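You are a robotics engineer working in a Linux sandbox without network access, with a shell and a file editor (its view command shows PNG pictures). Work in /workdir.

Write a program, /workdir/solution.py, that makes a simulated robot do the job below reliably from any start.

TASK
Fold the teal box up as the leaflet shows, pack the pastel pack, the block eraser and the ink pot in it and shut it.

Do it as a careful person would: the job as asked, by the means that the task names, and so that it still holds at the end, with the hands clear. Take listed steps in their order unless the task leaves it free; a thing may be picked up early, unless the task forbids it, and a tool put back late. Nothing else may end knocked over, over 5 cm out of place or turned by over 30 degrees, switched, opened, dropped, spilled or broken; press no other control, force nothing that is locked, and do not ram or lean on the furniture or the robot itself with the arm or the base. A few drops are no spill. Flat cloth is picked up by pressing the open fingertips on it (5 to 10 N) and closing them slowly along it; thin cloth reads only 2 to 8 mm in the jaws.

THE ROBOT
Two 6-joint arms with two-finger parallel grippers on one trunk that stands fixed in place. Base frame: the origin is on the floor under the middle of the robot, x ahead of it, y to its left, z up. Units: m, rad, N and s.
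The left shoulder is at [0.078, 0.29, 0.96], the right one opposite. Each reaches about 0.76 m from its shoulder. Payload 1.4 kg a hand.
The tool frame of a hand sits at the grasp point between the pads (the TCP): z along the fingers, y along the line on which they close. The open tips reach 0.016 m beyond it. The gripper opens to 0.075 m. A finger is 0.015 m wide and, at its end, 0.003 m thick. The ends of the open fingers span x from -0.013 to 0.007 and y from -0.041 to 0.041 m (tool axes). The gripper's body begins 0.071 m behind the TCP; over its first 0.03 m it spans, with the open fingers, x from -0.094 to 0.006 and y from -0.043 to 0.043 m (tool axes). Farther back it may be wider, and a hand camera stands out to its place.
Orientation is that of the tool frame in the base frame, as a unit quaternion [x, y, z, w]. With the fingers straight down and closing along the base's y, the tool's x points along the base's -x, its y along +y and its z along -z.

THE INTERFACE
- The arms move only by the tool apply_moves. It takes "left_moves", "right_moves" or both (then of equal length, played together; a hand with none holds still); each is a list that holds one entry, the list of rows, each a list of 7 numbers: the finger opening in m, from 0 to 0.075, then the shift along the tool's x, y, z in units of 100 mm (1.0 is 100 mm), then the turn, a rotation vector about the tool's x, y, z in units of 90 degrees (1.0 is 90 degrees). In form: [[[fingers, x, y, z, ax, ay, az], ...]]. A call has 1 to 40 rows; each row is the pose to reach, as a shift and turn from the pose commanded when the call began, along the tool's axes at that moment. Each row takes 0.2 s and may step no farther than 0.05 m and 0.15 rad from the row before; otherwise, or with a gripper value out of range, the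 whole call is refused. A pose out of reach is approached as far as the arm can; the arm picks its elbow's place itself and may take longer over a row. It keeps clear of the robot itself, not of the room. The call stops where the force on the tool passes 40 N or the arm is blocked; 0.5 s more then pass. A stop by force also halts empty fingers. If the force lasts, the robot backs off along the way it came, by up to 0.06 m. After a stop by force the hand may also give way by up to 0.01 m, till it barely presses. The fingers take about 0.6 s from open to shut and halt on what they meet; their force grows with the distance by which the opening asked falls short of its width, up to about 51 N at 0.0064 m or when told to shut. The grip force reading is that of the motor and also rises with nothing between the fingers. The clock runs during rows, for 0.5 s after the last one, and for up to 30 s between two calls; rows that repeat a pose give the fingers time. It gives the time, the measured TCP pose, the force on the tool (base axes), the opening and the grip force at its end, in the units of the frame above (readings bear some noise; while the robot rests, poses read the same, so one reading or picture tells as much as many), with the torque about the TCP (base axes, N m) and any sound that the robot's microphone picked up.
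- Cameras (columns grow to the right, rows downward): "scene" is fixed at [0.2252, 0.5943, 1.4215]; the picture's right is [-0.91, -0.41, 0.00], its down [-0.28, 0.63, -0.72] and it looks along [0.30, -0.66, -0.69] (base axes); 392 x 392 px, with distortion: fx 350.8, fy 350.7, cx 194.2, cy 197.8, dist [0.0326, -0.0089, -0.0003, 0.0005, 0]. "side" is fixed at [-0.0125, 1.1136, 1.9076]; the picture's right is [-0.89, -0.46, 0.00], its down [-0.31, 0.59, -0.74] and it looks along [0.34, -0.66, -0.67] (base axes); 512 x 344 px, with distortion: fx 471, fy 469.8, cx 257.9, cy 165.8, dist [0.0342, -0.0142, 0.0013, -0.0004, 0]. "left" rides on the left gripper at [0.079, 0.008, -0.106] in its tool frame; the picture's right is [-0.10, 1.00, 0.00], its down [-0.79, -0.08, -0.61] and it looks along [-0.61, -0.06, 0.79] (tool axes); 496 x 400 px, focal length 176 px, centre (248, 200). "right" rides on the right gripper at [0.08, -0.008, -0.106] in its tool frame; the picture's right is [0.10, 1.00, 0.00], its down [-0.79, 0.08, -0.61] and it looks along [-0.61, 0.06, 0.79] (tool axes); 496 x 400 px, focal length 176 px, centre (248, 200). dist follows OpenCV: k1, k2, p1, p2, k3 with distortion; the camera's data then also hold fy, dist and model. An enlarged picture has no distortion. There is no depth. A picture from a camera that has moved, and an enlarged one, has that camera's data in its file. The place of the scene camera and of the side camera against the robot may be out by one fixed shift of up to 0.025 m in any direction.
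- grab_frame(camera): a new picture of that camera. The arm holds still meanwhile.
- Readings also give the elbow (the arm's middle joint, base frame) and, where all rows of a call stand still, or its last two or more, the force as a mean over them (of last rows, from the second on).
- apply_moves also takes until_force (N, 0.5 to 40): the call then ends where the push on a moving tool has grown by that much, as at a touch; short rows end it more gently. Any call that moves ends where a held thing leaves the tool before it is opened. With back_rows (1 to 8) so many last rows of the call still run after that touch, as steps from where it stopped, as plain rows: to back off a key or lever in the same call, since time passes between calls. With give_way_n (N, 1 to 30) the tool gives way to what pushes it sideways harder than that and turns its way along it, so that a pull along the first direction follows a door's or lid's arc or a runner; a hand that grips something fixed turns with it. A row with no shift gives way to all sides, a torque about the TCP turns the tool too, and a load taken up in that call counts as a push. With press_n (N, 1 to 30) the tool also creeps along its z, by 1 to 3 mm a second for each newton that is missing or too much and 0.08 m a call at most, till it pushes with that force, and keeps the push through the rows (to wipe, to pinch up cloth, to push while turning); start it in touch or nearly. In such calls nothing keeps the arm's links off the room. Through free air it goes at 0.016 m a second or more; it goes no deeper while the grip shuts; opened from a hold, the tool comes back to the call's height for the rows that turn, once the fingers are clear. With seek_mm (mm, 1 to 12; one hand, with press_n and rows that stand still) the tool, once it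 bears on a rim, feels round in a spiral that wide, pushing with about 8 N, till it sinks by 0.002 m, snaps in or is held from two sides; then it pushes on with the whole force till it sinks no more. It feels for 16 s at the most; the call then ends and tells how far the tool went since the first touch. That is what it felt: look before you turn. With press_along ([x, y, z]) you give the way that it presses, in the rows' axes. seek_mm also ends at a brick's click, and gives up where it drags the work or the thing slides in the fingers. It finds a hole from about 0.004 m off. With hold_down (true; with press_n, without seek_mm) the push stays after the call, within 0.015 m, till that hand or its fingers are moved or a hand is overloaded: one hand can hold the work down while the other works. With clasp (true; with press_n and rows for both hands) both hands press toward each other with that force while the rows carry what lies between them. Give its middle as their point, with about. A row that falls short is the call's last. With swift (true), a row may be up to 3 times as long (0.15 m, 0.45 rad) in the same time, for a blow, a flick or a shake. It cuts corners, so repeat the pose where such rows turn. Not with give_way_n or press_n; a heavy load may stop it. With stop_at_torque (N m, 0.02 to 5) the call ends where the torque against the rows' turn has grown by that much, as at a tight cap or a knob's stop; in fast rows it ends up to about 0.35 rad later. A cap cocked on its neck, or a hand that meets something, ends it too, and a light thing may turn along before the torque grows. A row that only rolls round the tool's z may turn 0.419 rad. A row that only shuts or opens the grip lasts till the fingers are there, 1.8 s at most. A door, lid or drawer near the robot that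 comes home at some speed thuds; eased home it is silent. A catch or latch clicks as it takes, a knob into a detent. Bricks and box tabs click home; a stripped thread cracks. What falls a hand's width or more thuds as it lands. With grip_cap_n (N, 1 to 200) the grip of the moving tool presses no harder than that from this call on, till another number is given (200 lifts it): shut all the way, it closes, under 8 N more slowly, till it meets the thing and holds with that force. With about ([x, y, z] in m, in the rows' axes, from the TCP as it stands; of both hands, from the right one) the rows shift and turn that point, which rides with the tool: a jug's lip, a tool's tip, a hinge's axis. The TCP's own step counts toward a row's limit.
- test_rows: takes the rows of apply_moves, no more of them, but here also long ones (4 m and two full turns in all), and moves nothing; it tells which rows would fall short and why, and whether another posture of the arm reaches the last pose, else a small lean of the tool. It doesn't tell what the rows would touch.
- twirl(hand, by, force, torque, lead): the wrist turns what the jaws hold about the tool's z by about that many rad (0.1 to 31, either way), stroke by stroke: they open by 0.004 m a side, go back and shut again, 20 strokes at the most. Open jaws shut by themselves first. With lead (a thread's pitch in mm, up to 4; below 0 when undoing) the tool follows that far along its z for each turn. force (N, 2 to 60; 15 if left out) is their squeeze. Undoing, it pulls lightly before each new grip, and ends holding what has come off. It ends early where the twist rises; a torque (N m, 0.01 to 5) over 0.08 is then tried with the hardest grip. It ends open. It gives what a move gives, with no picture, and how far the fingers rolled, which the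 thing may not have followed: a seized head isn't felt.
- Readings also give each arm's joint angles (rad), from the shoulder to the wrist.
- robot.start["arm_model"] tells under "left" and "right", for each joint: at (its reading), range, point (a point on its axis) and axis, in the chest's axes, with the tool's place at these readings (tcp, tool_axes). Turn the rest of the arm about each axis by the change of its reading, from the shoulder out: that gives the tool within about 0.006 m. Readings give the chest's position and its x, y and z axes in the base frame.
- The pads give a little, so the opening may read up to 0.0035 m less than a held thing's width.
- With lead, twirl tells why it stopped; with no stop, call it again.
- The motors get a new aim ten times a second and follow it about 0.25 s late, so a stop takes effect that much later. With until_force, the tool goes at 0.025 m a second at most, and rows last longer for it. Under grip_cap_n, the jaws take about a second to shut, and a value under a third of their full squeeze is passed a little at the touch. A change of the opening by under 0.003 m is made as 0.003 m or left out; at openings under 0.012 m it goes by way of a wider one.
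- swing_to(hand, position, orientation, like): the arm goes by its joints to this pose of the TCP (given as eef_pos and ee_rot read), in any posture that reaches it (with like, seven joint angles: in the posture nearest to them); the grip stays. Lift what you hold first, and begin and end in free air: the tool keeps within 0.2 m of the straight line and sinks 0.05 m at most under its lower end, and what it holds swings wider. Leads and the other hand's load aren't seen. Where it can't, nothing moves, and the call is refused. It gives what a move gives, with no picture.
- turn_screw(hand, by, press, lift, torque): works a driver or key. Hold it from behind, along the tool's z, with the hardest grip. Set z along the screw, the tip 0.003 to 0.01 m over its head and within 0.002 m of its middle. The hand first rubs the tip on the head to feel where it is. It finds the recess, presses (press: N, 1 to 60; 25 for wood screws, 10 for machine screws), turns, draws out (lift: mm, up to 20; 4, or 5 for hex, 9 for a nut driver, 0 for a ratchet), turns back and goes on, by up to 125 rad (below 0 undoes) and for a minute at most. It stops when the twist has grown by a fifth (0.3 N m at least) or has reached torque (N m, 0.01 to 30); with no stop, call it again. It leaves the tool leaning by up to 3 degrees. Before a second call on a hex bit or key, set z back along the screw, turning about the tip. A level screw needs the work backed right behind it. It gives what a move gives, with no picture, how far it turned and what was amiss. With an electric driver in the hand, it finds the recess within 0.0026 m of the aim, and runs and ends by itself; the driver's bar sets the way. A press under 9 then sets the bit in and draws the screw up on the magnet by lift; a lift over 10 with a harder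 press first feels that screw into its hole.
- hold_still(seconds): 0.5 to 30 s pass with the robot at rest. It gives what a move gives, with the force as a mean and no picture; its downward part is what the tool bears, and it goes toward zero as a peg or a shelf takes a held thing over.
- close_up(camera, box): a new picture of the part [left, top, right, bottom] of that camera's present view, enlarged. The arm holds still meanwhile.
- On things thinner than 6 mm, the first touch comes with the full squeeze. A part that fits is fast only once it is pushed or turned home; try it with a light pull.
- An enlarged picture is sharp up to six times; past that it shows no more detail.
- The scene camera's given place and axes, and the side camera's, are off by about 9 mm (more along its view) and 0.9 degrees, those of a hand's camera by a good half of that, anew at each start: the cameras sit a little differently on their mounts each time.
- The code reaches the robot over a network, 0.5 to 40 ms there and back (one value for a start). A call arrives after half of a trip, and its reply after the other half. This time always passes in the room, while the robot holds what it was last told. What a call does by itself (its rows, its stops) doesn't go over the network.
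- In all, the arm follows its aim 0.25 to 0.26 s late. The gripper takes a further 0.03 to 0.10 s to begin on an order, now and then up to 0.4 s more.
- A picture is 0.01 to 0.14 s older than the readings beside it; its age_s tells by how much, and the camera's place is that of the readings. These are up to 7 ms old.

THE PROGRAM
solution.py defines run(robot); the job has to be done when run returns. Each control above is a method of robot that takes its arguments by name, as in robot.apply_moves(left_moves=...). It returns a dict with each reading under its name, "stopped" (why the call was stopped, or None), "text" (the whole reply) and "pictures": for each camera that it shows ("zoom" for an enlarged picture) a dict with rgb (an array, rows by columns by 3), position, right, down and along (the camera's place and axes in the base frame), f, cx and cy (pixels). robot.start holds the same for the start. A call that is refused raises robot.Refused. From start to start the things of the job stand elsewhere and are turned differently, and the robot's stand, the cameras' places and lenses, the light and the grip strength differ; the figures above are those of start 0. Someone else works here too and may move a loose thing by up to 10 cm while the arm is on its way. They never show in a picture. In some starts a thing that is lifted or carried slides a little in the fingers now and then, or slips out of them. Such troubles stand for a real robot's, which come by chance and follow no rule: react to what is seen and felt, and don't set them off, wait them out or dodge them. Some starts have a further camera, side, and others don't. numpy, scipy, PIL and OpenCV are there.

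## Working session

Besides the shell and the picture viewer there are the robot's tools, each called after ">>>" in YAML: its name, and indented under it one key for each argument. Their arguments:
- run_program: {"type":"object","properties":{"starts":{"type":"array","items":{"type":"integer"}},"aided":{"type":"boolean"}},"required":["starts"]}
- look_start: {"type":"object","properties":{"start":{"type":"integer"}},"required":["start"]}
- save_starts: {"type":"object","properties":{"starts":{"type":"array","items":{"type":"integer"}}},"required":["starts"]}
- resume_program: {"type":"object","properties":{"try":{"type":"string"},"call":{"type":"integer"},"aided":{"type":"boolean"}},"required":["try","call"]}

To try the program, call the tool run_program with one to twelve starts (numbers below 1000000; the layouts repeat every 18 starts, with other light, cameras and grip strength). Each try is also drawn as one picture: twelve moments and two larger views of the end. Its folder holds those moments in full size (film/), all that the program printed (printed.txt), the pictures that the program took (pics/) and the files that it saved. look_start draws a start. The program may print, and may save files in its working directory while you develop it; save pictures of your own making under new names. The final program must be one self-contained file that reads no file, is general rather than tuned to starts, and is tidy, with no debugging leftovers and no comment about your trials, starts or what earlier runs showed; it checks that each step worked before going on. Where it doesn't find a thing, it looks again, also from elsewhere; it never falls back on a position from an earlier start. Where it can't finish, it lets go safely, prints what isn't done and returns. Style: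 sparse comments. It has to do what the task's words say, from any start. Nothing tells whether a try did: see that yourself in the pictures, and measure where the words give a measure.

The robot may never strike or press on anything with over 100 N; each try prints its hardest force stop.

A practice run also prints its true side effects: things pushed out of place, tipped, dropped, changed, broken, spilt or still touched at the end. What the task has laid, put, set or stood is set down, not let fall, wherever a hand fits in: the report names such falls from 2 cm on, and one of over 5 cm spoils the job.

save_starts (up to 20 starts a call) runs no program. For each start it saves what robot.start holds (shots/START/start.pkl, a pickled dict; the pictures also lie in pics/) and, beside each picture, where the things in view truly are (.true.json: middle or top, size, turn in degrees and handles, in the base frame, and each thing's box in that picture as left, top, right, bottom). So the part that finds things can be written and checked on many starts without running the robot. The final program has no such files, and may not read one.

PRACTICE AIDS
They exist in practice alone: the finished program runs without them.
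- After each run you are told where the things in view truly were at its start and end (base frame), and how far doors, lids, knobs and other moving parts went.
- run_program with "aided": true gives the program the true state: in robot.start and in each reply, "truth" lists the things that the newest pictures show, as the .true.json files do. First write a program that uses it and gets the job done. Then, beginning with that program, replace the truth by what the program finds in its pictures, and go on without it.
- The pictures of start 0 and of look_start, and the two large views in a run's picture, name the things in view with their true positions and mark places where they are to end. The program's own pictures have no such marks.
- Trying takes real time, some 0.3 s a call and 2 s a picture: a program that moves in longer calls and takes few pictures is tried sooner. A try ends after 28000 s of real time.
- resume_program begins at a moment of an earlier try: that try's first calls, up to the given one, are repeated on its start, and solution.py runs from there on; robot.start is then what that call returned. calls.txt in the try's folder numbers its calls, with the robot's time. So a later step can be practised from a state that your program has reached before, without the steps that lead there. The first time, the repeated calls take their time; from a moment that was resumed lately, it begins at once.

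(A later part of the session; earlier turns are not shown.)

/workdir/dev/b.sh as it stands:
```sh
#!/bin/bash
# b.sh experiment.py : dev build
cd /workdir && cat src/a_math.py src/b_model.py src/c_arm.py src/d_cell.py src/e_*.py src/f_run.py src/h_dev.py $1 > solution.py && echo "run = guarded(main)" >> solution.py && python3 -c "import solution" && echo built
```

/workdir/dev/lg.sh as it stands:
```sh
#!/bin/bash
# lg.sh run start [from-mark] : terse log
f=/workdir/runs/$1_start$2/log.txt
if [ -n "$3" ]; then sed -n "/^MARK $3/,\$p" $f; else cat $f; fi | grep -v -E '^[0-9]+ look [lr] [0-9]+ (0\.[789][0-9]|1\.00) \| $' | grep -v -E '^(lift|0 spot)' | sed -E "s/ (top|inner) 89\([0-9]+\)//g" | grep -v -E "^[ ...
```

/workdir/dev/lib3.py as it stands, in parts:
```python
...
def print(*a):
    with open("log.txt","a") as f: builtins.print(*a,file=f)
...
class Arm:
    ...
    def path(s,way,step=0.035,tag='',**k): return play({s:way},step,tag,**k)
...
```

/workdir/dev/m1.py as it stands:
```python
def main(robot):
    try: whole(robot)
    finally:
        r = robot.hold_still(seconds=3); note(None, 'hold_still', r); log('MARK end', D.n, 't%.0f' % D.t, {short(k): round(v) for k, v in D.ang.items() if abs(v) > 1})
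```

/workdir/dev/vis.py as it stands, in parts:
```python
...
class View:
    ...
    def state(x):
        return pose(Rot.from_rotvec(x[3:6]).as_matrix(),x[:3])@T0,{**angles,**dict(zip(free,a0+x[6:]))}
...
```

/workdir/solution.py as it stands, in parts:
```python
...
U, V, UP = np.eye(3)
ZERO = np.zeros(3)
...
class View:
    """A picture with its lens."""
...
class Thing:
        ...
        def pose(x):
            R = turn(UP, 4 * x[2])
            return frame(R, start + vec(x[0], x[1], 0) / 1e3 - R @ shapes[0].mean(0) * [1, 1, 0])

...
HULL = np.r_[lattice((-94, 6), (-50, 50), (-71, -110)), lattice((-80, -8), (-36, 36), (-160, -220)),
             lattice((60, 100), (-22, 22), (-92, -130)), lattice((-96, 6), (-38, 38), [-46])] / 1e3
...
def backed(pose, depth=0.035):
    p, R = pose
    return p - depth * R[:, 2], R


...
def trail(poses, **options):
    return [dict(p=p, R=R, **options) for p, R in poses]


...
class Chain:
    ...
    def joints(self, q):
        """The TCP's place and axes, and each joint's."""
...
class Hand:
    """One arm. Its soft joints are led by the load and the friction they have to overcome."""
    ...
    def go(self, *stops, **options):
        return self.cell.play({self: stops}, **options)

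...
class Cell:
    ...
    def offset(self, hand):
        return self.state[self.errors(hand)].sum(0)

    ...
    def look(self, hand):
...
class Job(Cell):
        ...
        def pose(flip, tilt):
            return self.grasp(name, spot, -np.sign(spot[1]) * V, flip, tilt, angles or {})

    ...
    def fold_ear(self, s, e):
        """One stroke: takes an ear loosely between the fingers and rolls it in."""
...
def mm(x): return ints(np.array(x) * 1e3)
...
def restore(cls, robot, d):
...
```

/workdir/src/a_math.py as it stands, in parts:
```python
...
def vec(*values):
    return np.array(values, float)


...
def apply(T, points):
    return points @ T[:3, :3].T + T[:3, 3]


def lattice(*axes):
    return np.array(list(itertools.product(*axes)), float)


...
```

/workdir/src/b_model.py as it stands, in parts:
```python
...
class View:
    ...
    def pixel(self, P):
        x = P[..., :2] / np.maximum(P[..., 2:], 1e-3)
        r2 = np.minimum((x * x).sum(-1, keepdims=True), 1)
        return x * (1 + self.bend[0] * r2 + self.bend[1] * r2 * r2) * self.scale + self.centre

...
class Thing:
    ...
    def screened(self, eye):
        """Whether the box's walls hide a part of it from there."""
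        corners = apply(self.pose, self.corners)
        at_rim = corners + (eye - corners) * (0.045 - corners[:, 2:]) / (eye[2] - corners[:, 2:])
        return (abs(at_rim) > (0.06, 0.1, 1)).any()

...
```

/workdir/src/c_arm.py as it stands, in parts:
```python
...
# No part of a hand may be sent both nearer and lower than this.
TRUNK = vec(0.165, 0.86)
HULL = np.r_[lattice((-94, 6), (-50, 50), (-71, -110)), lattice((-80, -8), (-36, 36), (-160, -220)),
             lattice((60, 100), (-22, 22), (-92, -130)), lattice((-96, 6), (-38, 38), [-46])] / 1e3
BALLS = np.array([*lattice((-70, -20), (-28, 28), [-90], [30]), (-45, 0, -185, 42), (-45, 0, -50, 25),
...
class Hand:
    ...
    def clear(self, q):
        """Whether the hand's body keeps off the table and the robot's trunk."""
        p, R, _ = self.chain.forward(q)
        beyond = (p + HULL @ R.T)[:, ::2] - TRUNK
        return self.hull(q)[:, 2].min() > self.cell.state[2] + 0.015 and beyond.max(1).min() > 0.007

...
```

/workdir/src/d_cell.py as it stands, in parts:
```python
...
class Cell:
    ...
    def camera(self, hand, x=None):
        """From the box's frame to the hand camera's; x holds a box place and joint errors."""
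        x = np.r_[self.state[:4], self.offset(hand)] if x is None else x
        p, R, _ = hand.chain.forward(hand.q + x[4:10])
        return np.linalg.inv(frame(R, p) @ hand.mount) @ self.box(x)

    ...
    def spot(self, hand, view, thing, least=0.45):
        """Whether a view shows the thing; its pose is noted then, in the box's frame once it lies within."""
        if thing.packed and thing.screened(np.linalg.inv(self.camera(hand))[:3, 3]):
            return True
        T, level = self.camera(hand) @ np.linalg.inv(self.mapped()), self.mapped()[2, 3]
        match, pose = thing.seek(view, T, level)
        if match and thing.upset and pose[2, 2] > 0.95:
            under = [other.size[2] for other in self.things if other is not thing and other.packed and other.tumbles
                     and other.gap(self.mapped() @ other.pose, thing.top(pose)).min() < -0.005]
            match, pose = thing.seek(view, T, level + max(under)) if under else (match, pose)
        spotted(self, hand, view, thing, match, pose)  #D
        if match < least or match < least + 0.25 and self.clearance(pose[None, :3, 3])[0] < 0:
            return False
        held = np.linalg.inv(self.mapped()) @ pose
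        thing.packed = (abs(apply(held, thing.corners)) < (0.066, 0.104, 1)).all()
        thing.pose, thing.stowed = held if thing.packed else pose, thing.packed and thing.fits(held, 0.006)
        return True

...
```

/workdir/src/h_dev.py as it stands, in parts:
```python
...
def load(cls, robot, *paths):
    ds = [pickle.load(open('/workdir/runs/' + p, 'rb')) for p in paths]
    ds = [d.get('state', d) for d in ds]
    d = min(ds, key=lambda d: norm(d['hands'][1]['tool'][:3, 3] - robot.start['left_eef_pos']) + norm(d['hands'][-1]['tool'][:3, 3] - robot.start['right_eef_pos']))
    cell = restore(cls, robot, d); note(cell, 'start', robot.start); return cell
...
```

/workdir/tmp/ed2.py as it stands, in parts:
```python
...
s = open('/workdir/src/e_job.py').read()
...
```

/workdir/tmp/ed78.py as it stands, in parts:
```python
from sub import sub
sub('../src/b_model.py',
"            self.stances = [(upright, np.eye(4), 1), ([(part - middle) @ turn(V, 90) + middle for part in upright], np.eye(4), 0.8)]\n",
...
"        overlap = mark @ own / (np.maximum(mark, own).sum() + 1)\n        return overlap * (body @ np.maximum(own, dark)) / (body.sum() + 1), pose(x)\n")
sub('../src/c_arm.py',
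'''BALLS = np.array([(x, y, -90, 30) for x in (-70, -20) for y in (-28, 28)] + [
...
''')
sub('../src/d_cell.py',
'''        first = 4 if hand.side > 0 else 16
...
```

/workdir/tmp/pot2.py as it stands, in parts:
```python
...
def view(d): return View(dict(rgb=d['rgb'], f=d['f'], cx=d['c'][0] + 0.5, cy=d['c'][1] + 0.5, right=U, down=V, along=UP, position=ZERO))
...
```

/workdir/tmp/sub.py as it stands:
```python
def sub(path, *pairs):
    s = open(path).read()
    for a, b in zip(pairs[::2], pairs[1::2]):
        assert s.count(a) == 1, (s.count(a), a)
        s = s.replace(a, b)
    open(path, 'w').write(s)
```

```bash
cd /workdir && sed -n '/^class Thing/,$p' src/b_model.py; sed -n '/def lock_front/,/def fetches/p' src/e_job.py | sed -n '16,$p'
```

```text
class Thing:
    """A block to be packed, known by its size and by the colour of itself or of its cap."""

    def __init__(self, name, size, colour, slot, cap=None):
        self.name, self.size, self.colour = name, vec(*size), colour
        self.slot = frame(turn(UP, 90), vec(*slot, 2 * HALF))
        self.corners = self.size * lattice((-0.5, 0.5), (-0.5, 0.5), (0, 1))
        # Ways to lie: the shapes that show, their tilt and their odds. Tumbles count only once it is upset.
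        self.stances, self.tumbles, self.upset = [([self.corners], np.eye(4), 1)], [], False
        if cap:
            radius, low = cap
            mark = np.array([turn(UP, a) @ vec(radius, 0, z) for a in range(0, 360, 30) for z in (low, size[2])])
            upright, middle = [mark, np.minimum(self.corners, vec(1, 1, low))], self.corners.mean(0)
            lying = [(part - middle) @ turn(V, 90) + middle for part in upright]
            self.stances = [(upright, np.eye(4), 1), (lying, np.eye(4), 0.8)]
        else:
            for axis, angle in (V, 35), (V, 65), (V, 90), (U, 25), (U, 50), (U, 90):
                corners = self.corners @ turn(axis, angle).T
                tilt = frame(turn(axis, angle), -vec(*corners.mean(0)[:2], corners[:, 2].min()))
                self.tumbles.append(([apply(tilt, self.corners)], tilt, 0.93))
        self.forget()

    def forget(self):
        self.pose, self.packed, self.stowed = None, False, False

    @property
    def tilted(self):
        return self.pose[2, 2] < 0.95

    def fits(self, pose, slack=0):
        """Whether, lying so in the box, it leaves room for the flap, the wings, the back wall and the lid."""
        u, v, w = apply(pose, self.corners).T
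        return max(-0.044 - u.min(), (u.max() - 0.054) / 3, abs(v).max() - 0.082, 3 * (w.max() - 0.037)) < slack

    def top(self, pose):
        return apply(pose, self.size * lattice(np.linspace(-0.5, 0.5, 5), np.linspace(-0.5, 0.5, 5), [1]))

    def gap(self, pose, points):
        """How far beside it, lying so, each of these points is."""
        beyond = abs(apply(np.linalg.inv(pose), points) - self.corners.mean(0)) - self.size / 2
        return (beyond if pose[2, 2] < 0.95 else beyond[..., :2]).max(-1)

    def screened(self, eye):
        """Whether the box's walls hide a part of it from there."""
        corners = apply(self.pose, self.corners)
        at_rim = corners + (eye - corners) * (0.045 - corners[:, 2:]) / (eye[2] - corners[:, 2:])
        return (abs(at_rim) > (0.06, 0.1, 1)).any()

    def seek(self, view, T, level):
        """How well, and in what pose, the thing explains a blot of its colour. T leads from the base to the camera."""
        mask = cv2.morphologyEx(view.colour[self.colour].astype('u1'), cv2.MORPH_CLOSE, np.ones((5, 5)))
        back, fits = np.linalg.inv(T), [(0, 0, None)]
        for contour in cv2.findContours(mask, cv2.RETR_EXTERNAL, cv2.CHAIN_APPROX_NONE)[0]:
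            hull = cv2.convexHull(contour)
            ray = back[:3, :3] @ np.r_[(contour.mean((0, 1)) - view.centre) / view.scale, 1]
            for shapes, tilt, odds in self.stances + self.tumbles * self.upset:
                start = back[:3, 3] + ray * (level + shapes[0][:, 2].mean() - back[2, 3]) / min(ray[2], -0.05)
                if cv2.contourArea(hull) > 8 and ray[2] < -0.1 and 0.1 < start[0] < 0.85 and abs(start[1]) < 0.5:
                    match, pose = self.explain(view, T, hull, vec(*start[:2], level), shapes)
                    fits += [(odds * match, match, pose @ tilt)] if match else []
        return max(fits, key=lambda fit: fit[0])[1:]

    def explain(self, view, T, hull, start, shapes):
        """Fits the coloured part to a blot, and the body under it, if any, to what is dark round the blot."""
        def pose(x):
            R = turn(UP, 4 * x[2])
            return frame(R, start + vec(x[0], x[1], 0) / 1e3 - R @ shapes[0].mean(0) * [1, 1, 0])

        def outline(points, x):
            return cv2.convexHull(view.pixel(apply(T @ pose(x), points)).astype('f4'))[:, 0]

        def cover(polygon, grown=0):
            edge = np.roll(polygon, -1, 0) - polygon
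            normal = np.c_[-edge[:, 1], edge[:, 0]] / (norm(edge)[:, None] + 1e-9)
            return np.clip((grid @ normal.T - (normal * polygon).sum(1)).min(1) + 0.5 + grown, 0, 1)

        def covers(x):
            masks = [cover(outline(points, x)) for points in shapes]
            far, near = (norm(apply(T @ pose(x), shapes[i].mean(0))) for i in (0, -1))
            return masks[0] * (1 - masks[-1] * (far > near)), masks[-1]

        def cost(x):
            return -sum(mask @ vote for mask, vote in zip(covers(x), votes[:len(shapes)]))

        if not 0.18 < cv2.contourArea(hull) / cv2.contourArea(outline(shapes[0], ZERO)) < 2:
            return 0, None
        shown = view.pixel(apply(T, start + (0.02 + self.size[1] / 2) * lattice((-1, 1), (-1, 1), (0, 0.7))))
        low, high = np.clip([shown.min(0), shown.max(0)], 0, view.grey.shape[::-1]).astype(int)
        grid = lattice(*map(range, low, high)).astype(int)
        own, dark = cover(hull[:, 0], 0.8), view.colour['dark'][grid[:, 1], grid[:, 0]]
        votes = np.maximum(2 * own - 1, 0.7 * dark - 1), np.maximum(own, dark) - 0.5
        guess = min((vec(0, 0, a / 4) for a in range(0, 360, 14)), key=cost)
        x = minimize(cost, guess, method='Nelder-Mead',
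                     options=dict(initial_simplex=guess + 3 * np.eye(4, 3), xatol=0.1, fatol=0.1)).x
        mark, body = covers(x)
        overlap = mark @ own / (np.maximum(mark, own).sum() + 1)
        return overlap * (body @ np.maximum(own, dark)) / (body.sum() + 1), pose(x)


                    other.go(dict(push=-force * UP), dict(rows=2))
            say('press', other, hand)  #D
            if other.at[2] > 0.032:
                hand.go(dict(gap=0.014, grip=None, rows=4), dict(gap=0.0094, grip=0, rows=5), grip_cap_n=200)
                say('again', other, hand)  #D
            other.go(EASE, dict(p=spot + 0.025 * UP))
            if self.clicks >= clicks + 2:
                break
        hand.finger = 0
        other.park()
        self.unsettle(0.004, 2)
        self.withdraw(hand, 0.07, 0.09)
        if self.clicks > clicks:
            self.locked()
        self.expect('front', self.angle('front'), 35, 93)
        self.look(hand)
        if self.angle('front') > 83:
            self.locked()

    def locked(self):
        for name in LOCKED:
            self.angles[name] = 89.3
            self.leeway.pop(name, None)
            self.unsure.pop(name, None)

    def fold_front(self):
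        if self.angle('front') < 20:
            self.berth(0.38, 0.11, -0.145)
            self.rock()
            return
        if self.hands[-1].grip is None:
            self.berth(0.385, 0.11, -0.075)
        if sum(map(self.angle, ROLL)) < 42:
            self.raise_front()
        else:
            self.roll_front()

    def pin_down(self):
        self.hold(self.hands[-1], vec(-0.012, -0.058, 2 * HALF), -V, -20 * UP, 90, (17, 25, 10))

    def raise_back(self):
        """Lifts the lid by its left wing, held so lightly that it turns between the fingers."""
        hand, course = self.hands[1], np.linspace(self.angle('back'), 94, 8)

        def pose(angle, pitch):
            T = self.blank.frames({**self.angles, 'back': angle, 'left wing': 90})['left wing']
            return apply(T, vec(0.165, 0.113, 0)), self.facing(pitch)

        def poses(start, end):
            return [pose(*step) for step in zip(course, np.linspace(start, end, 8))]

        self.pin_down()
        hand.finger = 0
        way = first(way for way in itertools.product((5, 15, 25), (56, 50, 44, 38, 32))
                    if hand.reaches([backed(poses(*way)[0])] + poses(*way), margin=0.14))
        log('plan back', way)  #D
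        self.straddle(hand, lambda: poses(*way)[0], 0.036)
        hand.go(dict(gap=0.003, grip=0, rows=6), grip_cap_n=10)
        self.expect('back', 45, 0, 65)
        self.expect('left wing', 92, 75, 110)
        self.unsettle(0.005, 2)
        stops = trail(poses(*way), pace=0.012)
        hand.go(*(dict(stop, push=2 * turn(V, -angle) @ UP) for stop, angle in zip(stops[1:], course[1:])))
        say('raised', hand)  #D
        self.call('hold_still', seconds=12)
        hand.go(*(dict(stop, push=ZERO) for stop, angle in zip(stops[::-1], course[::-1]) if angle > 50))
        self.withdraw(hand, 0.036)
        self.look(hand)

    def fold_flap(self):
        """Takes the flap between the fingers and rolls it in while the lid sinks and the box slides back."""
        hand, now, last = self.hands[1], self.angle('flap'), 120

        def pose(tilt, back, lid, flap, slide=0):
            depth = 0.233 + 0.006 * np.clip((flap - 90) / 60, 0, 1)
            p, R = self.grasp('flap', vec(depth, 0.015, 0), -U, -1, tilt, dict(back=back, lid=lid, flap=flap))
            return p + slide * U, R

        def start(tilt, lead):
            back, lid = self.angle('back'), self.angle('lid')
            return pose(tilt, back, lid, self.angle('flap'))[0], pose(tilt, back, lid, now + lead)[1]

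        def course(lead, slide):
            return np.linspace((self.angle('back'), self.angle('lid'), now + lead, 0), (12, 0, last, slide), 8)

        def plans():
            for margin, lead, tilt in itertools.product((0.25, 0.12), range(0, 56, 4), (-12, -25)):
                poses = [backed(start(tilt, lead)), start(tilt, lead)]
                if hand.reaches(poses, margin=margin):
                    for slide in 0, 0.03, 0.06:
                        if hand.reaches(poses + [pose(tilt, *a) for a in course(lead, slide)], margin=0.12):
                            yield tilt, lead, slide

        self.hands[-1].park()
        hand.finger = 0
        tilt, lead, slide = first(plans())
        log('plan flap', tilt, lead, last, slide)  #D
        self.straddle(hand, lambda: start(tilt, lead), 0.065)
        poses = [pose(tilt, *a) for a in course(lead, slide)]
        self.expect('back', 30, 0, 70)
        self.expect('lid', 8, 0, 40)
        self.expect('flap', 0.52 * last, 0, 110)
        say('straddled', hand)  #D
        hand.go(dict(gap=0.004, rows=8, push=-2 * UP))
        say('forked', hand)  #D
        for part in poses[:3], poses[3:6], poses[6:]:
            hand.go(*trail(part, pace=0.01))
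            say('rolled', hand)  #D
        self.call('hold_still', seconds=12)
        springing = np.linspace((12, 0, last), (30, 0, 0.52 * last), 4)
        hand.go(*trail((pose(tilt, *a, slide) for a in springing), pace=0.012))
        self.withdraw(hand, 0.03, 0.06)
        self.state[:3] = apply(self.box(), slide * U)
        self.unsettle(0.015, 3)
        self.look(hand)

    def glance(self, hand, thing):
        """Looks for a thing, and at the box and the other things too where they show."""
        view, _ = self.peek(hand)
        thing.forget()
        for other in self.things:
            self.spot(hand, view, other, 0.42 if other is thing else 0.72)
        return thing.pose is not None

    def find(self, thing):
        for s, x, y in (-1, 0.33, -0.12), (-1, 0.42, -0.18), (-1, 0.3, 0.07), (1, 0.3, 0.15), (1, 0.42, 0.22):
            hand = self.hands[s]
            self.hands[-s].park()
            hand.go(*hand.leave(), dict(q=hand.overhead(x, y), gap=0.075))
            if self.glance(hand, thing):
                return
        raise Trouble(f'the {thing.name} was not found')

    def hindrances(self, thing):
        points = np.vstack([self.blank.cloud(self.angles), self.blank.surface(self.angles)] + [
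            other.top(self.lies(other)) for other in self.things if other is not thing and other.pose is not None])
        return points[points[:, 2] > 0.008]

    def drops(self, thing, points, grip):
        """The roomiest places in the box near a thing's own, with the hand's yaw and the room left to the fingers."""
        (pitch, start, width), slot, drops = grip, thing.slot[:3, 3], []
        waiting = [other for other in self.things if other is not thing and not other.packed]
        kept = np.vstack([UP + U] + [other.top(other.slot) for other in waiting])
        places = lattice(np.linspace(-0.027, 0.037, 9), np.linspace(-0.063, 0.063, 19), [0.005])
        places = places[aloof(places, points) > thing.size[0] / 2 + 0.005]
        for place, end in itertools.product(sorted(places, key=lambda p: norm(p - slot))[:45], range(-30, 140, 15)):
            T = frame(turn(UP, end - start) @ self.lies(thing)[:3, :3], place)
            gap = thing.gap(T, points).min()
            if gap > 0.005 and thing.fits(T):
                room = spare(points, (place, turn(UP, end) @ self.facing(pitch)), width + 0.01)
                merit = min(gap, 0.012) + min(room, 0.006) + 0.6 * min(thing.gap(T, kept).min(), 0.01)
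                drops.append((merit - 0.3 * norm(place - slot) - 2e-5 * abs(end - 75), place, end, room))
        return [drop[1:] for drop in sorted(drops, key=lambda drop: -drop[0])[:60]]

    def carries(self, hand, thing):
        """Ways to lift a thing into the box: the hand's poses and the width gripped."""
        T, points = self.lies(thing), self.hindrances(thing)
        here = T[:3, 3] + 0.002 * UP
        grips = [(pitch, wrap(bearing(*T[:2, 0]) + 90 * k - 45) + 45, thing.size[1 - k % 2])
                 for pitch in outward(4, -28, 40) for k in range(4)
                 if thing.size[1 - k % 2] < 0.06 and not thing.tilted]
        grips.sort(key=lambda g: abs(g[0]) + 0.1 * abs(g[1] - 45) + 600 * g[2])
        for need, (pitch, start, width) in itertools.product((0.005, 0, -0.003), grips):
            pick = here, turn(UP, start) @ self.facing(pitch)
            cramped = spare(points, pick, width + 0.018) < max(need, 0)
            if cramped or not hand.reaches([raised(pick, 0.06), pick], margin=0.14):
                continue
            for there, end, room in self.drops(thing, points, (pitch, start, width)):
                corner = vec(there[0], here[1], here[2])
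                stations = (here, start), ((here + corner) / 2, (start + end) / 2), (corner, end), (there, end)
                over = [(p + 0.055 * UP, turn(UP, a) @ self.facing(pitch)) for p, a in stations]
                poses = [pick, *over, (there, over[-1][1])]
                if room > need and hand.solve(*over[-1], margin=0.14) is not None and min(
                        spare(points, pose, width + 0.01) for pose in over) > need and hand.reaches(poses, margin=0.14):
                    log('  drop', mm([room]))  #D
                    yield poses, width

    def fetches(self, hand, thing):
```

```bash
cd /workdir && python3 -c "
import pickle,cv2,numpy as np
a=pickle.load(open('runs/078_start121/look_434.pkl','rb'))['rgb'];b=pickle.load(open('runs/078_start120/look_487.pkl','rb'))['rgb'];c=pickle.load(open('runs/078_start121/look_441.pkl','rb'))['rgb']
cv2.imwrite('tmp/v1.png',np.hstack([a,b,c])[...,::-1])"; for s in 120 121 122 123 124 125 126 127 128 129 130 131; do grep -E "^[0-9]+ spot" runs/078_start$s/log.txt | awk -v s=$s '{n=split($NF,e,","); if ($(NF-1)=="err" && $5>=0.42 && (e[1]^2+e[2]^2>225)) print s, $0}' | head -8; done
```

```text
120 487 spot r eraser 0.61 -6,34,91 err 2,27,2
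121 434 spot r eraser 0.72 3,46,13 err 6,38,89
122 458 spot r eraser 0.44 4,27,94 err 1,29,19
123 419 spot r eraser 0.66 1,24,-89 err 2,17,2
127 435 spot r pot 0.79 332,-247,36 err 17,6,-18
129 426 spot r eraser 0.88 13,-205,137 err -48,11,-8
129 426 spot r pot 0.80 147,-213,167 err -50,-8,-6
130 507 spot r pot 0.48 -2,73,180 err -1,15,-0
131 464 spot r eraser 0.89 5,20,-87 err 7,17,-26
```

View /workdir/tmp/v1.png

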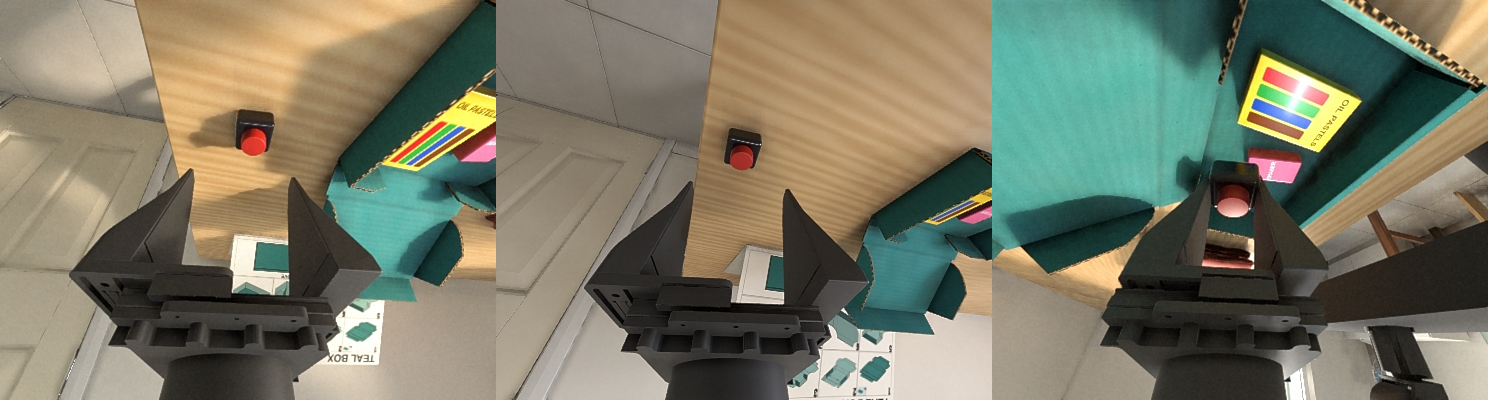

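```bash
cd /workdir && sed -n '/^class View/,/^class Thing/p' src/b_model.py; W=200 dev/lg.sh 078 120 02 | sed -n 1,30p; W=200 dev/lg.sh 078 121 | sed -n 1,24p
```

```text
class View:
    """A picture with its lens."""

    def __init__(self, picture):
        self.rgb, self.focal = picture['rgb'], picture['f']
        self.centre = vec(picture['cx'], picture['cy']) - 0.5
        self.scale = vec(self.focal, picture.get('fy', self.focal))
        self.bend = picture.get('dist', [0, 0])
        axes = np.array([picture['right'], picture['down'], picture['along']]).T
        self.pose = frame(Rotation.from_matrix(axes).as_matrix(), picture['position'])
        self.smooth = cv2.GaussianBlur(self.rgb.astype('f4'), (0, 0), 0.6)
        self.grey = self.smooth.mean(2)
        self.tint = self.smooth[..., 1:].mean(2) - self.smooth[..., 0]
        self.teal = self.tint / (self.grey + 20)
        card = self.teal > 0.3
        level, hue = np.median([self.grey[card], self.teal[card]], 1) if card.sum() > 50 else (100, 0.5)
        self.teal += 0.5 * (0.5 - hue)
        dull = (abs(self.teal) < 0.17) | (self.grey < 0.36 * level) & (self.teal < 0.3)
        chroma = -np.diff(np.log(self.smooth + 12))
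        table = (abs(chroma - WOOD) < 0.13).all(2) & (self.grey > 60)
        usual, light = (np.median(chroma[table], 0), np.median(self.grey[table])) if table.sum() > 500 else (WOOD, 140)
        a, b = (chroma - usual).transpose(2, 0, 1)
        wood = (abs(a) < 0.07) & (abs(b) < 0.13) & (self.grey > 45)
        self.colour = dict(wood=wood, dark=(dull | (self.grey < 0.4 * light)) & (self.teal < 0.3),
                           yellow=(a < 0.13) & (a > -0.3) & (b > 0.27), pink=(a > 0.05) & (b < -0.33),
                           red=(a > 0.42) & (abs(b + 0.15) < 0.2) & (self.smooth[..., 0] > 60))
        hiding = (dull & (self.grey < 0.85 * light) | self.colour['yellow'] | self.colour['pink']).astype('u1')
        self.blocked = cv2.dilate(cv2.morphologyEx(hiding, cv2.MORPH_OPEN, np.ones((5, 5))), np.ones((5, 5))) > 0

    def pixel(self, P):
        x = P[..., :2] / np.maximum(P[..., 2:], 1e-3)
        r2 = np.minimum((x * x).sum(-1, keepdims=True), 1)
        return x * (1 + self.bend[0] * r2 + self.bend[1] * r2 * r2) * self.scale + self.centre

    def edges(self, P, across, reach):
        """Seeks the nearest end of teal across each point, within reach pixels."""
        at = self.pixel(P)
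        way = self.pixel(P + 1e-4 * across) - at
        way /= norm(way)[:, None] + 1e-12
        size = np.array(self.teal.shape[::-1])
        col, row = np.clip(np.round(at).astype(int), 0, size - 1).T
        usable = (at > 3).all(1) & (at < size - 4).all(1) & ~self.blocked[row, col]
        steps = np.arange(-reach - 2, reach + 2.1, 0.5)
        lines = (at[:, None] + steps[None, :, None] * way[:, None]).transpose(2, 0, 1)[::-1]
        teal, tint = (map_coordinates(a, lines, order=1, mode='nearest') for a in (self.teal, self.tint))
        drop = tint[:, 3:-5] - tint[:, 5:-3]
        good = (teal[:, :-8] > 0.25) & (teal[:, 1:-7] - teal[:, 7:-1] > 0.25)
        good &= map_coordinates(self.blocked, lines[:, :, 4:-4], order=0, mode='nearest') == 0
        good[:, 1:-1] &= (drop[:, 1:-1] >= drop[:, :-2]) & (drop[:, 1:-1] > drop[:, 2:])
        good[:, [0, -1]] = False
        i, j = np.arange(len(at)), np.argmin(np.where(good, abs(steps[4:-4]), 1e3), 1).clip(1, drop.shape[1] - 2)
        a, b, c = drop[i, j - 1], drop[i, j], drop[i, j + 1]
        off = steps[4:-4][j] + 0.25 * np.clip((c - a) / np.maximum(2 * b - a - c, 1e-6), -1, 1)
        return at, way, off, usable, usable & good[i, j]

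    def fingertip(self, guess, reach=22, zoom=4):
        grey = cv2.GaussianBlur(self.rgb.astype('f4').max(2), (0, 0), 0.5)
        patch = cv2.getRectSubPix(grey, (2 * reach, 2 * reach), tuple(map(float, guess)))
        patch = cv2.resize(patch, None, fx=zoom, fy=zoom, interpolation=cv2.INTER_CUBIC)
        band = reach * zoom // 2
        dark, light = np.percentile(patch[-band:], 12), np.median(patch[:band])
        count, label = cv2.connectedComponents((patch < dark + min(0.5 * (light - dark), 45)).astype('u1'))
        rooted = np.bincount(label[-1], minlength=count)
        rooted[0] = 0
        rows, cols = np.nonzero(label == rooted.argmax())
        if light < 1.35 * dark + 10 or rooted.max() == 0 or rows.min() < 2:
            return None
        end = rows < rows.min() + 0.16 * band
        return guess + vec(cols[end].mean() + 0.5, rows.min()) / zoom - reach


class Thing:
MARK 02 128 t214 {'RBE': -1, 'LS': 80, 'RS': 80, 'RFE': -1, 'top': 1, 'LFE': -1}
131 look l 198 0.95 RS 83(80) | inner 1
132 hold l@-14,47,0 e-4,2,-3 f0,1,-18 g0 | 
plan right back ear 0,150 (80, 1, 0)
137 rolled r@37,-91,22 e2,-1,-2 f0,0,0 g4 | RBE 145
141 look r 334 0.83 LS 83(80) | RBE 87
MARK 03 141 t246 {'RBE': 87, 'LS': 80, 'RS': 80, 'top': 1, 'LFE': -1, 'inner': 1}
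plan right front ear 40,125 (80, -1, -24)
143 look r 180 0.77 LS 83(80) RS 77(80) | 
   >> 146 right hand out of reach, approached as far as the arm can: row 1 (row 1: the arm would meet the robot's body; short by 0.02 m and 0.017 rad)
146 !! fold in the right front ear: a move was cut short  | RS 92 RFE 8
154 look l 278 0.89 | box 0.329 0.120 0 t0 RS 80 RFE 1
158 look l 176 0.83 LS 83(80) | 
159 hold l@-13,48,-1 e-3,3,-4 f0,0,-19 g0 | 
plan right front ear 40,125 (80, -1, -24)
162 look r 166 0.74 LS 83(80) | 
   >> 163 right hand out of reach, approached as far as the arm can: row 4 (row 4: the arm would meet the robot's body; short by 0.004 m and 0.0 rad)
163 !! fold in the right front ear: a move was cut short  | RS 78
171 look l 283 0.88 LS 83(80) | 
175 look l 186 0.82 LS 85(80) | 
176 hold l@-14,48,-1 e-4,3,-4 f0,0,-18 g0 | 
plan right front ear 40,125 (80, -1, -24)
179 look r 174 0.77 LS 85(80) | 
181 rolled r@-48,-81,25 e-4,0,-2 f1,0,1 g4 | box 0.329 0.119 -1 t0 RS 82 front 1 RFE 121
185 look r 212 0.73 LS 85(80) RS 77(80) RFE 71(65) | RS 80 RFE 65
plan right front ear 71,150 (80, -1, 0)
188 look r 233 0.77 LS 85(80) RFE 69(65) | 
192 rolled r@-33,-88,27 e2,3,1 f0,0,0 g4 | RFE 145
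196 look r 259 0.86 LS 85(80) RFE 90(86) | RS 78 RFE 86
MARK 04 196 t370 {'RBE': 86, 'LS': 80, 'RS': 78, 'RFE': 86, 'top': 1, 'LFE': -1, 'inner': 1}
tips - 5.2,4.2 5.0,4.5 5.1,4.5 5.1,4.2 | -0.3,4.0 -0.5,4.2 -0.6,4.2 -0.5,4.2 -0.5,4.2 |
tips -3.7,-4.2 -3.9,-4.0 -4.0,-4.0 -4.0,-4.2 -4.0,-4.2 | -10.2,-12.5 -9.8,-5.2 -9.8,-4.2 -9.6,-5.0 -9.8,-4.5 |
27 look l 337 0.98 | box 0.392 0.167 -18 t0
27 spot l pack 0.89 -18,-234,-6 err 0,1,1
27 spot l eraser 0.00 
27 spot l pot 0.56 83,-244,-151 err -1,1,6
27 spot r pack 0.89 -17,-234,-6 err 1,2,1
27 spot r eraser 0.64 245,-154,167 err -2,2,-3
27 spot r pot 0.55 85,-245,34 err 0,0,11
33 hold l@-2,45,0 e-2,0,-3 f0,-9,-20 g0 | 
37 edge r@-4,-137,3 e-4,4,3 f1,15,-1 g41 | 
   >> 44 stopped in row 3 (right hand): the arm was blocked (hand on something outside); the commanded pose is now the measured one
44 !! fold up the right side: a move was cut short  | RS 15
57 hold l@-2,46,0 e-2,1,-3 f0,-5,-21 g0 | 
66 over r@0,-77,30 e0,3,3 f1,3,-3 g41 | RS 132
69 look l 214 0.91 RS 83(80) | RS 80
MARK 00 69 t106 {'RS': 80}
berth 360,130 0.0 gain 0.204
79 carried r@6,-160,26 e-2,-3,-1 f0,0,1 g2 | box 0.346 0.121 0 t1
81 look r 205 0.94 | box 0.346 0.121 0 t0
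85 hold r@-4,-47,1 e-4,-2,-2 f0,9,-21 g0 | 
89 edge l@2,140,-1 e2,-1,-1 f0,-15,1 g42 | 
pry 9/-0/10 18/-0/19 24/-0/24 35/0/34 42/0/40 50/1/48
97 look r 153 0.91 RS 83(80) | LS 20
```

```bash
cd /workdir/tmp && cat > ed80.py <<'EOF'
from sub import sub
sub('../src/b_model.py',
'''    def screened(self, eye):
        """Whether the box's walls hide a part of it from there."""
        corners = apply(self.pose, self.corners)
        at_rim = corners + (eye - corners) * (0.045 - corners[:, 2:]) / (eye[2] - corners[:, 2:])
        return (abs(at_rim) > (0.06, 0.1, 1)).any()
''',
'''    def screened(self, view, T):
        """Whether a part of it lies behind the box's walls or beyond the view. T leads from the box to the camera."""
        corners, eye = apply(self.pose, self.corners), np.linalg.inv(T)[:3, 3]
        at_rim = corners + (eye - corners) * (0.045 - corners[:, 2:]) / (eye[2] - corners[:, 2:])
        return (abs(at_rim) > (0.06, 0.1, 1)).any() or (abs(view.pixel(apply(T, corners)) / view.centre - 1) > 1).any()
''')
sub('../src/d_cell.py', "thing.screened(np.linalg.inv(self.camera(hand))[:3, 3])", "thing.screened(view, self.camera(hand))")
EOF
python3 ed80.py; cat dry.py | head -60; grep -n "146 \|145 \|144 \|163 \|162 " ../runs/078_start120/calls.txt
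```

```text
"""Dry run: perfect tracking, no physics."""
from map2 import *
S.say = lambda *a: None
class Dry(Job):
    low = 1; jm = 9
    def call(self, control, **a):
        if control == 'apply_moves':
            for h in self.hands.values():
                if h.name + '_moves' in a: h.q, h.tool, h.opening = h.aim, h.sent, h.gap
        if control == 'swing_to':
            h = self.hands[1 if a['hand'] == 'left' else -1]; h.q = np.array(a['like'])[JOINTS]
        return dict(text='', stopped=None)
    def look(self, hand): self.unsure = {}
    def survey(self): raise Trouble('survey')
    def peek(self, hand, held=None): self.unsure = {}; return None, 1
_expand = Hand.expand
def expand(self, stop, count):
    first = self.aim
    c = _expand(self, stop, count)
    for t in np.linspace(0, 1, min(count, 4) + 1)[1:]:
        q = first + t * (self.aim - first)
        self.cell.low = min(self.cell.low, self.apart(q))
    for k in c:
        p, R, _ = self.chain.forward(k[:6]); x, _, z = (p + HULL @ R.T).T
        self.cell.keep = min(getattr(self.cell, 'keep', 1), np.maximum(x - 0.162, z - 0.858).min())
    return c
Hand.expand = expand
def dry(x, y, yaw, **angles):
    j = get(0); j.__class__ = Dry
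    j.state[4:28] = 0; j.state[:4] = x, y, 0.74, np.radians(yaw); j.angles = {k.replace('_', ' '): v for k, v in angles.items()}
    for h in j.hands.values(): j.anchor(h, h.parked())
    return j
SID = dict(left_side=79, right_side=79)
EAR = dict(SID, left_front_ear=85, right_front_ear=85, left_back_ear=85, right_back_ear=85)
FRO = dict({k: 89 for k in EAR}, front=89, top=89, inner=89)
WIN = dict(FRO, left_wing=83, right_wing=83)
BAC = dict(WIN, back=38, lid=3)
FLA = dict(BAC, flap=79)
def attempt(j, f):
    plans = []
    S.log = lambda *a: plans.append(a)
    try: f(j)
    except Trouble as e: return 'X', plans
    return '%d/%d' % (min(j.low * 1e3, 99), min(j.keep * 1e3, 99)), plans
def front(j):
    j.raise_front(); j.clicks = 0; j.roll_front()
STEPS = dict(
    ears=(SID, lambda j: [j.fold_ear(s, e) for s in (-1, 1) for e in (1, -1)], lambda P: ','.join(p[2].split(',')[1] for p in P if p[0] == 'plan')),
    rock=(EAR, lambda j: j.rock(), lambda P: ' '.join(str(p[1:]) for p in P)),
    front=(dict(EAR, front=28), front, lambda P: ' '.join(p[1] for p in P)),
    sprung=(dict(EAR, front=53, top=48, inner=63), lambda j: j.roll_front(), lambda P: ''),
    wings=(FRO, lambda j: [j.fold_up(s, 'wing') for s in (1, 1, -1, -1)], lambda P: ','.join(p[2][6:] for p in P[::2])),
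    back=(WIN, lambda j: j.raise_back(), lambda P: ' '.join(ints(p[1]) for p in P)),
    flap=(BAC, lambda j: j.fold_flap(), lambda P: ' '.join(ints(np.r_[p[1:4], p[4] * 100]) for p in P)),
    shut=(FLA, lambda j: (j.lower_lid(), j.tuck_flap()), lambda P: ''))
if __name__ == '__main__':
    for name in sys.argv[2:]:
        ang, f, show = STEPS[name]; print('==', name)
        xs = eval(sys.argv[1])
        for x in xs:
144:144 255.0 s apply_moves
145:145 255.8 s apply_moves
146:146 256.5 s apply_moves
162:162 292.9 s grab_frame
163:163 295.1 s apply_moves
```

```bash
cd /workdir && dev/b.sh dev/m1.py && cd tmp && head -20 map2.py && cat > k1.py <<'EOF'
import sys, pickle; sys.path.insert(0, '/workdir')
import solution as S
from solution import *
S.say = lambda *a: None; S.log = lambda *a: print(*a)
for f in ('143', '162', '179'):
    d = pickle.load(open('/workdir/runs/078_start120/look_%s.pkl' % f, 'rb'))
    j = restore(Job, None, d['state']); h = j.hands[-1]
    print(f, j.state[:4], 'q', h.q.round(2), 'offset', np.degrees(j.offset(h)).round(1))
    p, R, pts, axes = h.chain.joints(h.told)
    P = p + HULL @ R.T
    k = np.maximum(P[:, 0] - 0.162, P[:, 2] - 0.858)
    print(' tcp', p.round(3), 'x', R[:, 0].round(2), 'z', R[:, 2].round(2), 'keep', k.min().round(3), HULL[k.argmin()], P[k.argmin()].round(3)); print(pts.round(3))
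EOF
python3 k1.py
```

```text
built
from map1 import *
B = pickle.load(open('begun.pkl', 'rb'))
def get(s):
    r = R(); r.start = pickle.load(open(f'/workdir/shots/{s}/start.pkl', 'rb'))
    return restore(Job, r, pickle.loads(pickle.dumps(B[s])))
def truth(s):
    th = {}
    for f in glob.glob(f'/workdir/shots/{s}/pics/*.true.json'):
        for t in json.load(open(f))['things']: th.setdefault(t['name'], t)
    return th
if __name__ == '__main__':
    xs, ys = np.arange(0.85, 0.1, -0.003), np.arange(0.6, -0.35, -0.003)
    G = np.stack([*np.meshgrid(xs, ys, indexing='ij'), np.full((len(xs), len(ys)), 0.74)], -1)
    tiles = []
    for s in range(18):
        j = get(s); im = np.zeros((*G.shape[:2], 3), 'u1'); 
        for side, h in j.hands.items():
            v = View(j.robot.start['pictures'][h.name])
            P = apply(j.camera(h) @ np.linalg.inv(j.box()), G); at = v.pixel(P).astype('f4')
            w = cv2.remap(v.rgb, at[..., 0], at[..., 1], cv2.INTER_LINEAR)
143 [ 0.325  0.111  0.742 -0.022] q [ 0.86  0.35  2.12  0.49  1.02 -1.58] offset [-0.6  0.4  1.1  1.4  1.5  1.4]
 tcp [0.248 0.001 0.812] x [ 0.72 -0.46 -0.53] z [-0.32  0.46 -0.83] keep 0.036 [-0.096  0.038 -0.046] [ 0.17  -0.005  0.894]
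[[ 0.06  -0.3    0.919]
 [ 0.073 -0.285  0.96 ]
 [ 0.134 -0.213  1.207]
 [ 0.26  -0.065  1.046]
 [ 0.294 -0.026  0.98 ]
 [ 0.257 -0.039  0.944]]
162 [ 0.323  0.115  0.743 -0.024] q [ 0.89  0.36  2.12  0.46  1.02 -1.57] offset [-0.9 -0.4  1.   1.8  1.7  1.3]
 tcp [0.251 0.019 0.829] x [ 0.73 -0.43 -0.53] z [-0.29  0.5  -0.82] keep 0.049 [-0.096  0.038 -0.046] [0.17  0.009 0.907]
[[ 0.06  -0.3    0.919]
 [ 0.073 -0.284  0.96 ]
 [ 0.128 -0.216  1.209]
 [ 0.256 -0.059  1.059]
 [ 0.291 -0.016  0.997]
 [ 0.257 -0.028  0.959]]
179 [ 0.325  0.117  0.743 -0.021] q [ 0.88  0.37  2.12  0.45  1.01 -1.57] offset [-0.7 -0.2  0.5  2.6  1.9  1.2]
 tcp [0.254 0.02  0.828] x [ 0.74 -0.43 -0.53] z [-0.29  0.5  -0.81] keep 0.048 [-0.096  0.038 -0.046] [0.173 0.009 0.906]
[[ 0.06  -0.3    0.919]
 [ 0.073 -0.284  0.96 ]
 [ 0.129 -0.216  1.208]
 [ 0.258 -0.059  1.058]
 [ 0.294 -0.016  0.996]
 [ 0.259 -0.027  0.958]]
```

```bash
cd /workdir/tmp && cat > k2.py <<'EOF'
import sys, pickle; sys.path.insert(0, '/workdir')
import solution as S
from solution import *
S.say = lambda *a: None; S.log = lambda *a: print(*a); S.report = lambda *a: None; S.seen = lambda *a: None
class Stop(Exception): pass
for f in ('143', '162', '179'):
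    d = pickle.load(open('/workdir/runs/078_start120/look_%s.pkl' % f, 'rb'))
    j = restore(Job, None, d['state']); h = j.hands[-1]
    pic = dict(rgb=d['rgb'], f=d['f'], cx=d['c'][0] + .5, cy=d['c'][1] + .5, right=U, down=V, along=UP, position=ZERO)
    j.picture = lambda n: View(pic)
    j.hold = lambda *a, **k: None
    def straddle(hand, pose, gap, depth=0.035):
        j.look(hand)
        hand.go(*trail([backed(pose(), depth), pose()], pace=0.012)); raise Stop
    j.straddle = straddle
    old = Hand.rows
    def rows(self, commands):
        for c in commands:
            p, R, pts, axes = self.chain.joints(c[:6]); P = p + HULL @ R.T
            k = np.maximum(P[:, 0] - 0.162, P[:, 2] - 0.858)
            print('  tcp', p.round(3), 'keep %.3f' % k.min(), mm(HULL[k.argmin()]), P[k.argmin()].round(3), 'min x %.3f' % P[:, 0].min(), mm(HULL[P[:, 0].argmin()]), P[P[:, 0].argmin()].round(3))
        return old(self, commands)
    Hand.rows = rows
    j.call = lambda *a, **k: dict(text='', stopped=None)
    print(f)
    try: j.fold_ear(-1, -1)
    except Stop: pass
    Hand.rows = old
EOF
python3 k2.py
```

```text
143
plan right front ear 40,125 (80, -1, -24)
  tcp [ 0.245 -0.     0.809] keep 0.033 -96,38,-46 [ 0.168 -0.006  0.891] min x 0.168 -96,38,-46 [ 0.168 -0.006  0.891]
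  tcp [0.242 0.003 0.798] keep 0.022 -96,38,-46 [ 0.165 -0.001  0.88 ] min x 0.165 -96,38,-46 [ 0.165 -0.001  0.88 ]
  tcp [0.239 0.007 0.787] keep 0.011 -96,38,-46 [0.162 0.003 0.869] min x 0.162 -96,38,-46 [0.162 0.003 0.869]
  tcp [0.236 0.011 0.778] keep 0.002 -96,38,-46 [0.158 0.008 0.86 ] min x 0.158 -96,38,-46 [0.158 0.008 0.86 ]
162
plan right front ear 40,125 (80, -1, -24)
  tcp [0.25  0.008 0.822] keep 0.044 -96,38,-46 [ 0.171 -0.001  0.902] min x 0.171 -96,38,-46 [ 0.171 -0.001  0.902]
  tcp [0.241 0.008 0.798] keep 0.022 -96,38,-46 [0.164 0.004 0.88 ] min x 0.164 -96,38,-46 [0.164 0.004 0.88 ]
  tcp [0.239 0.012 0.788] keep 0.011 -96,38,-46 [0.161 0.008 0.869] min x 0.161 -96,38,-46 [0.161 0.008 0.869]
  tcp [0.235 0.017 0.778] keep 0.002 -96,38,-46 [0.157 0.013 0.86 ] min x 0.157 -96,38,-46 [0.157 0.013 0.86 ]
179
plan right front ear 40,125 (80, -1, -24)
  tcp [0.251 0.008 0.821] keep 0.043 -96,38,-46 [ 0.172 -0.001  0.901] min x 0.172 -96,38,-46 [ 0.172 -0.001  0.901]
  tcp [0.242 0.008 0.797] keep 0.022 -96,38,-46 [0.165 0.003 0.88 ] min x 0.165 -96,38,-46 [0.165 0.003 0.88 ]
  tcp [0.24  0.011 0.787] keep 0.011 -96,38,-46 [0.162 0.008 0.869] min x 0.162 -96,38,-46 [0.162 0.008 0.869]
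  tcp [0.236 0.016 0.778] keep 0.002 -96,38,-46 [0.158 0.012 0.86 ] min x 0.158 -96,38,-46 [0.158 0.012 0.86 ]
```

```bash
cd /workdir/tmp && cat > ed81.py <<'EOF'
from sub import sub
sub('../src/c_arm.py', 'TRUNK = vec(0.165, 0.86)', 'TRUNK = vec(0.167, 0.862)',
'lattice((-96, 6), (-38, 38), [-46])', 'lattice((-97, 6), (-40, 40), [-44])',
'beyond.max(1).min() > 0.007', 'beyond.max(1).min() > 0.004')
EOF
python3 ed81.py; cd ..; dev/b.sh dev/m1.py
```

```text
built
```

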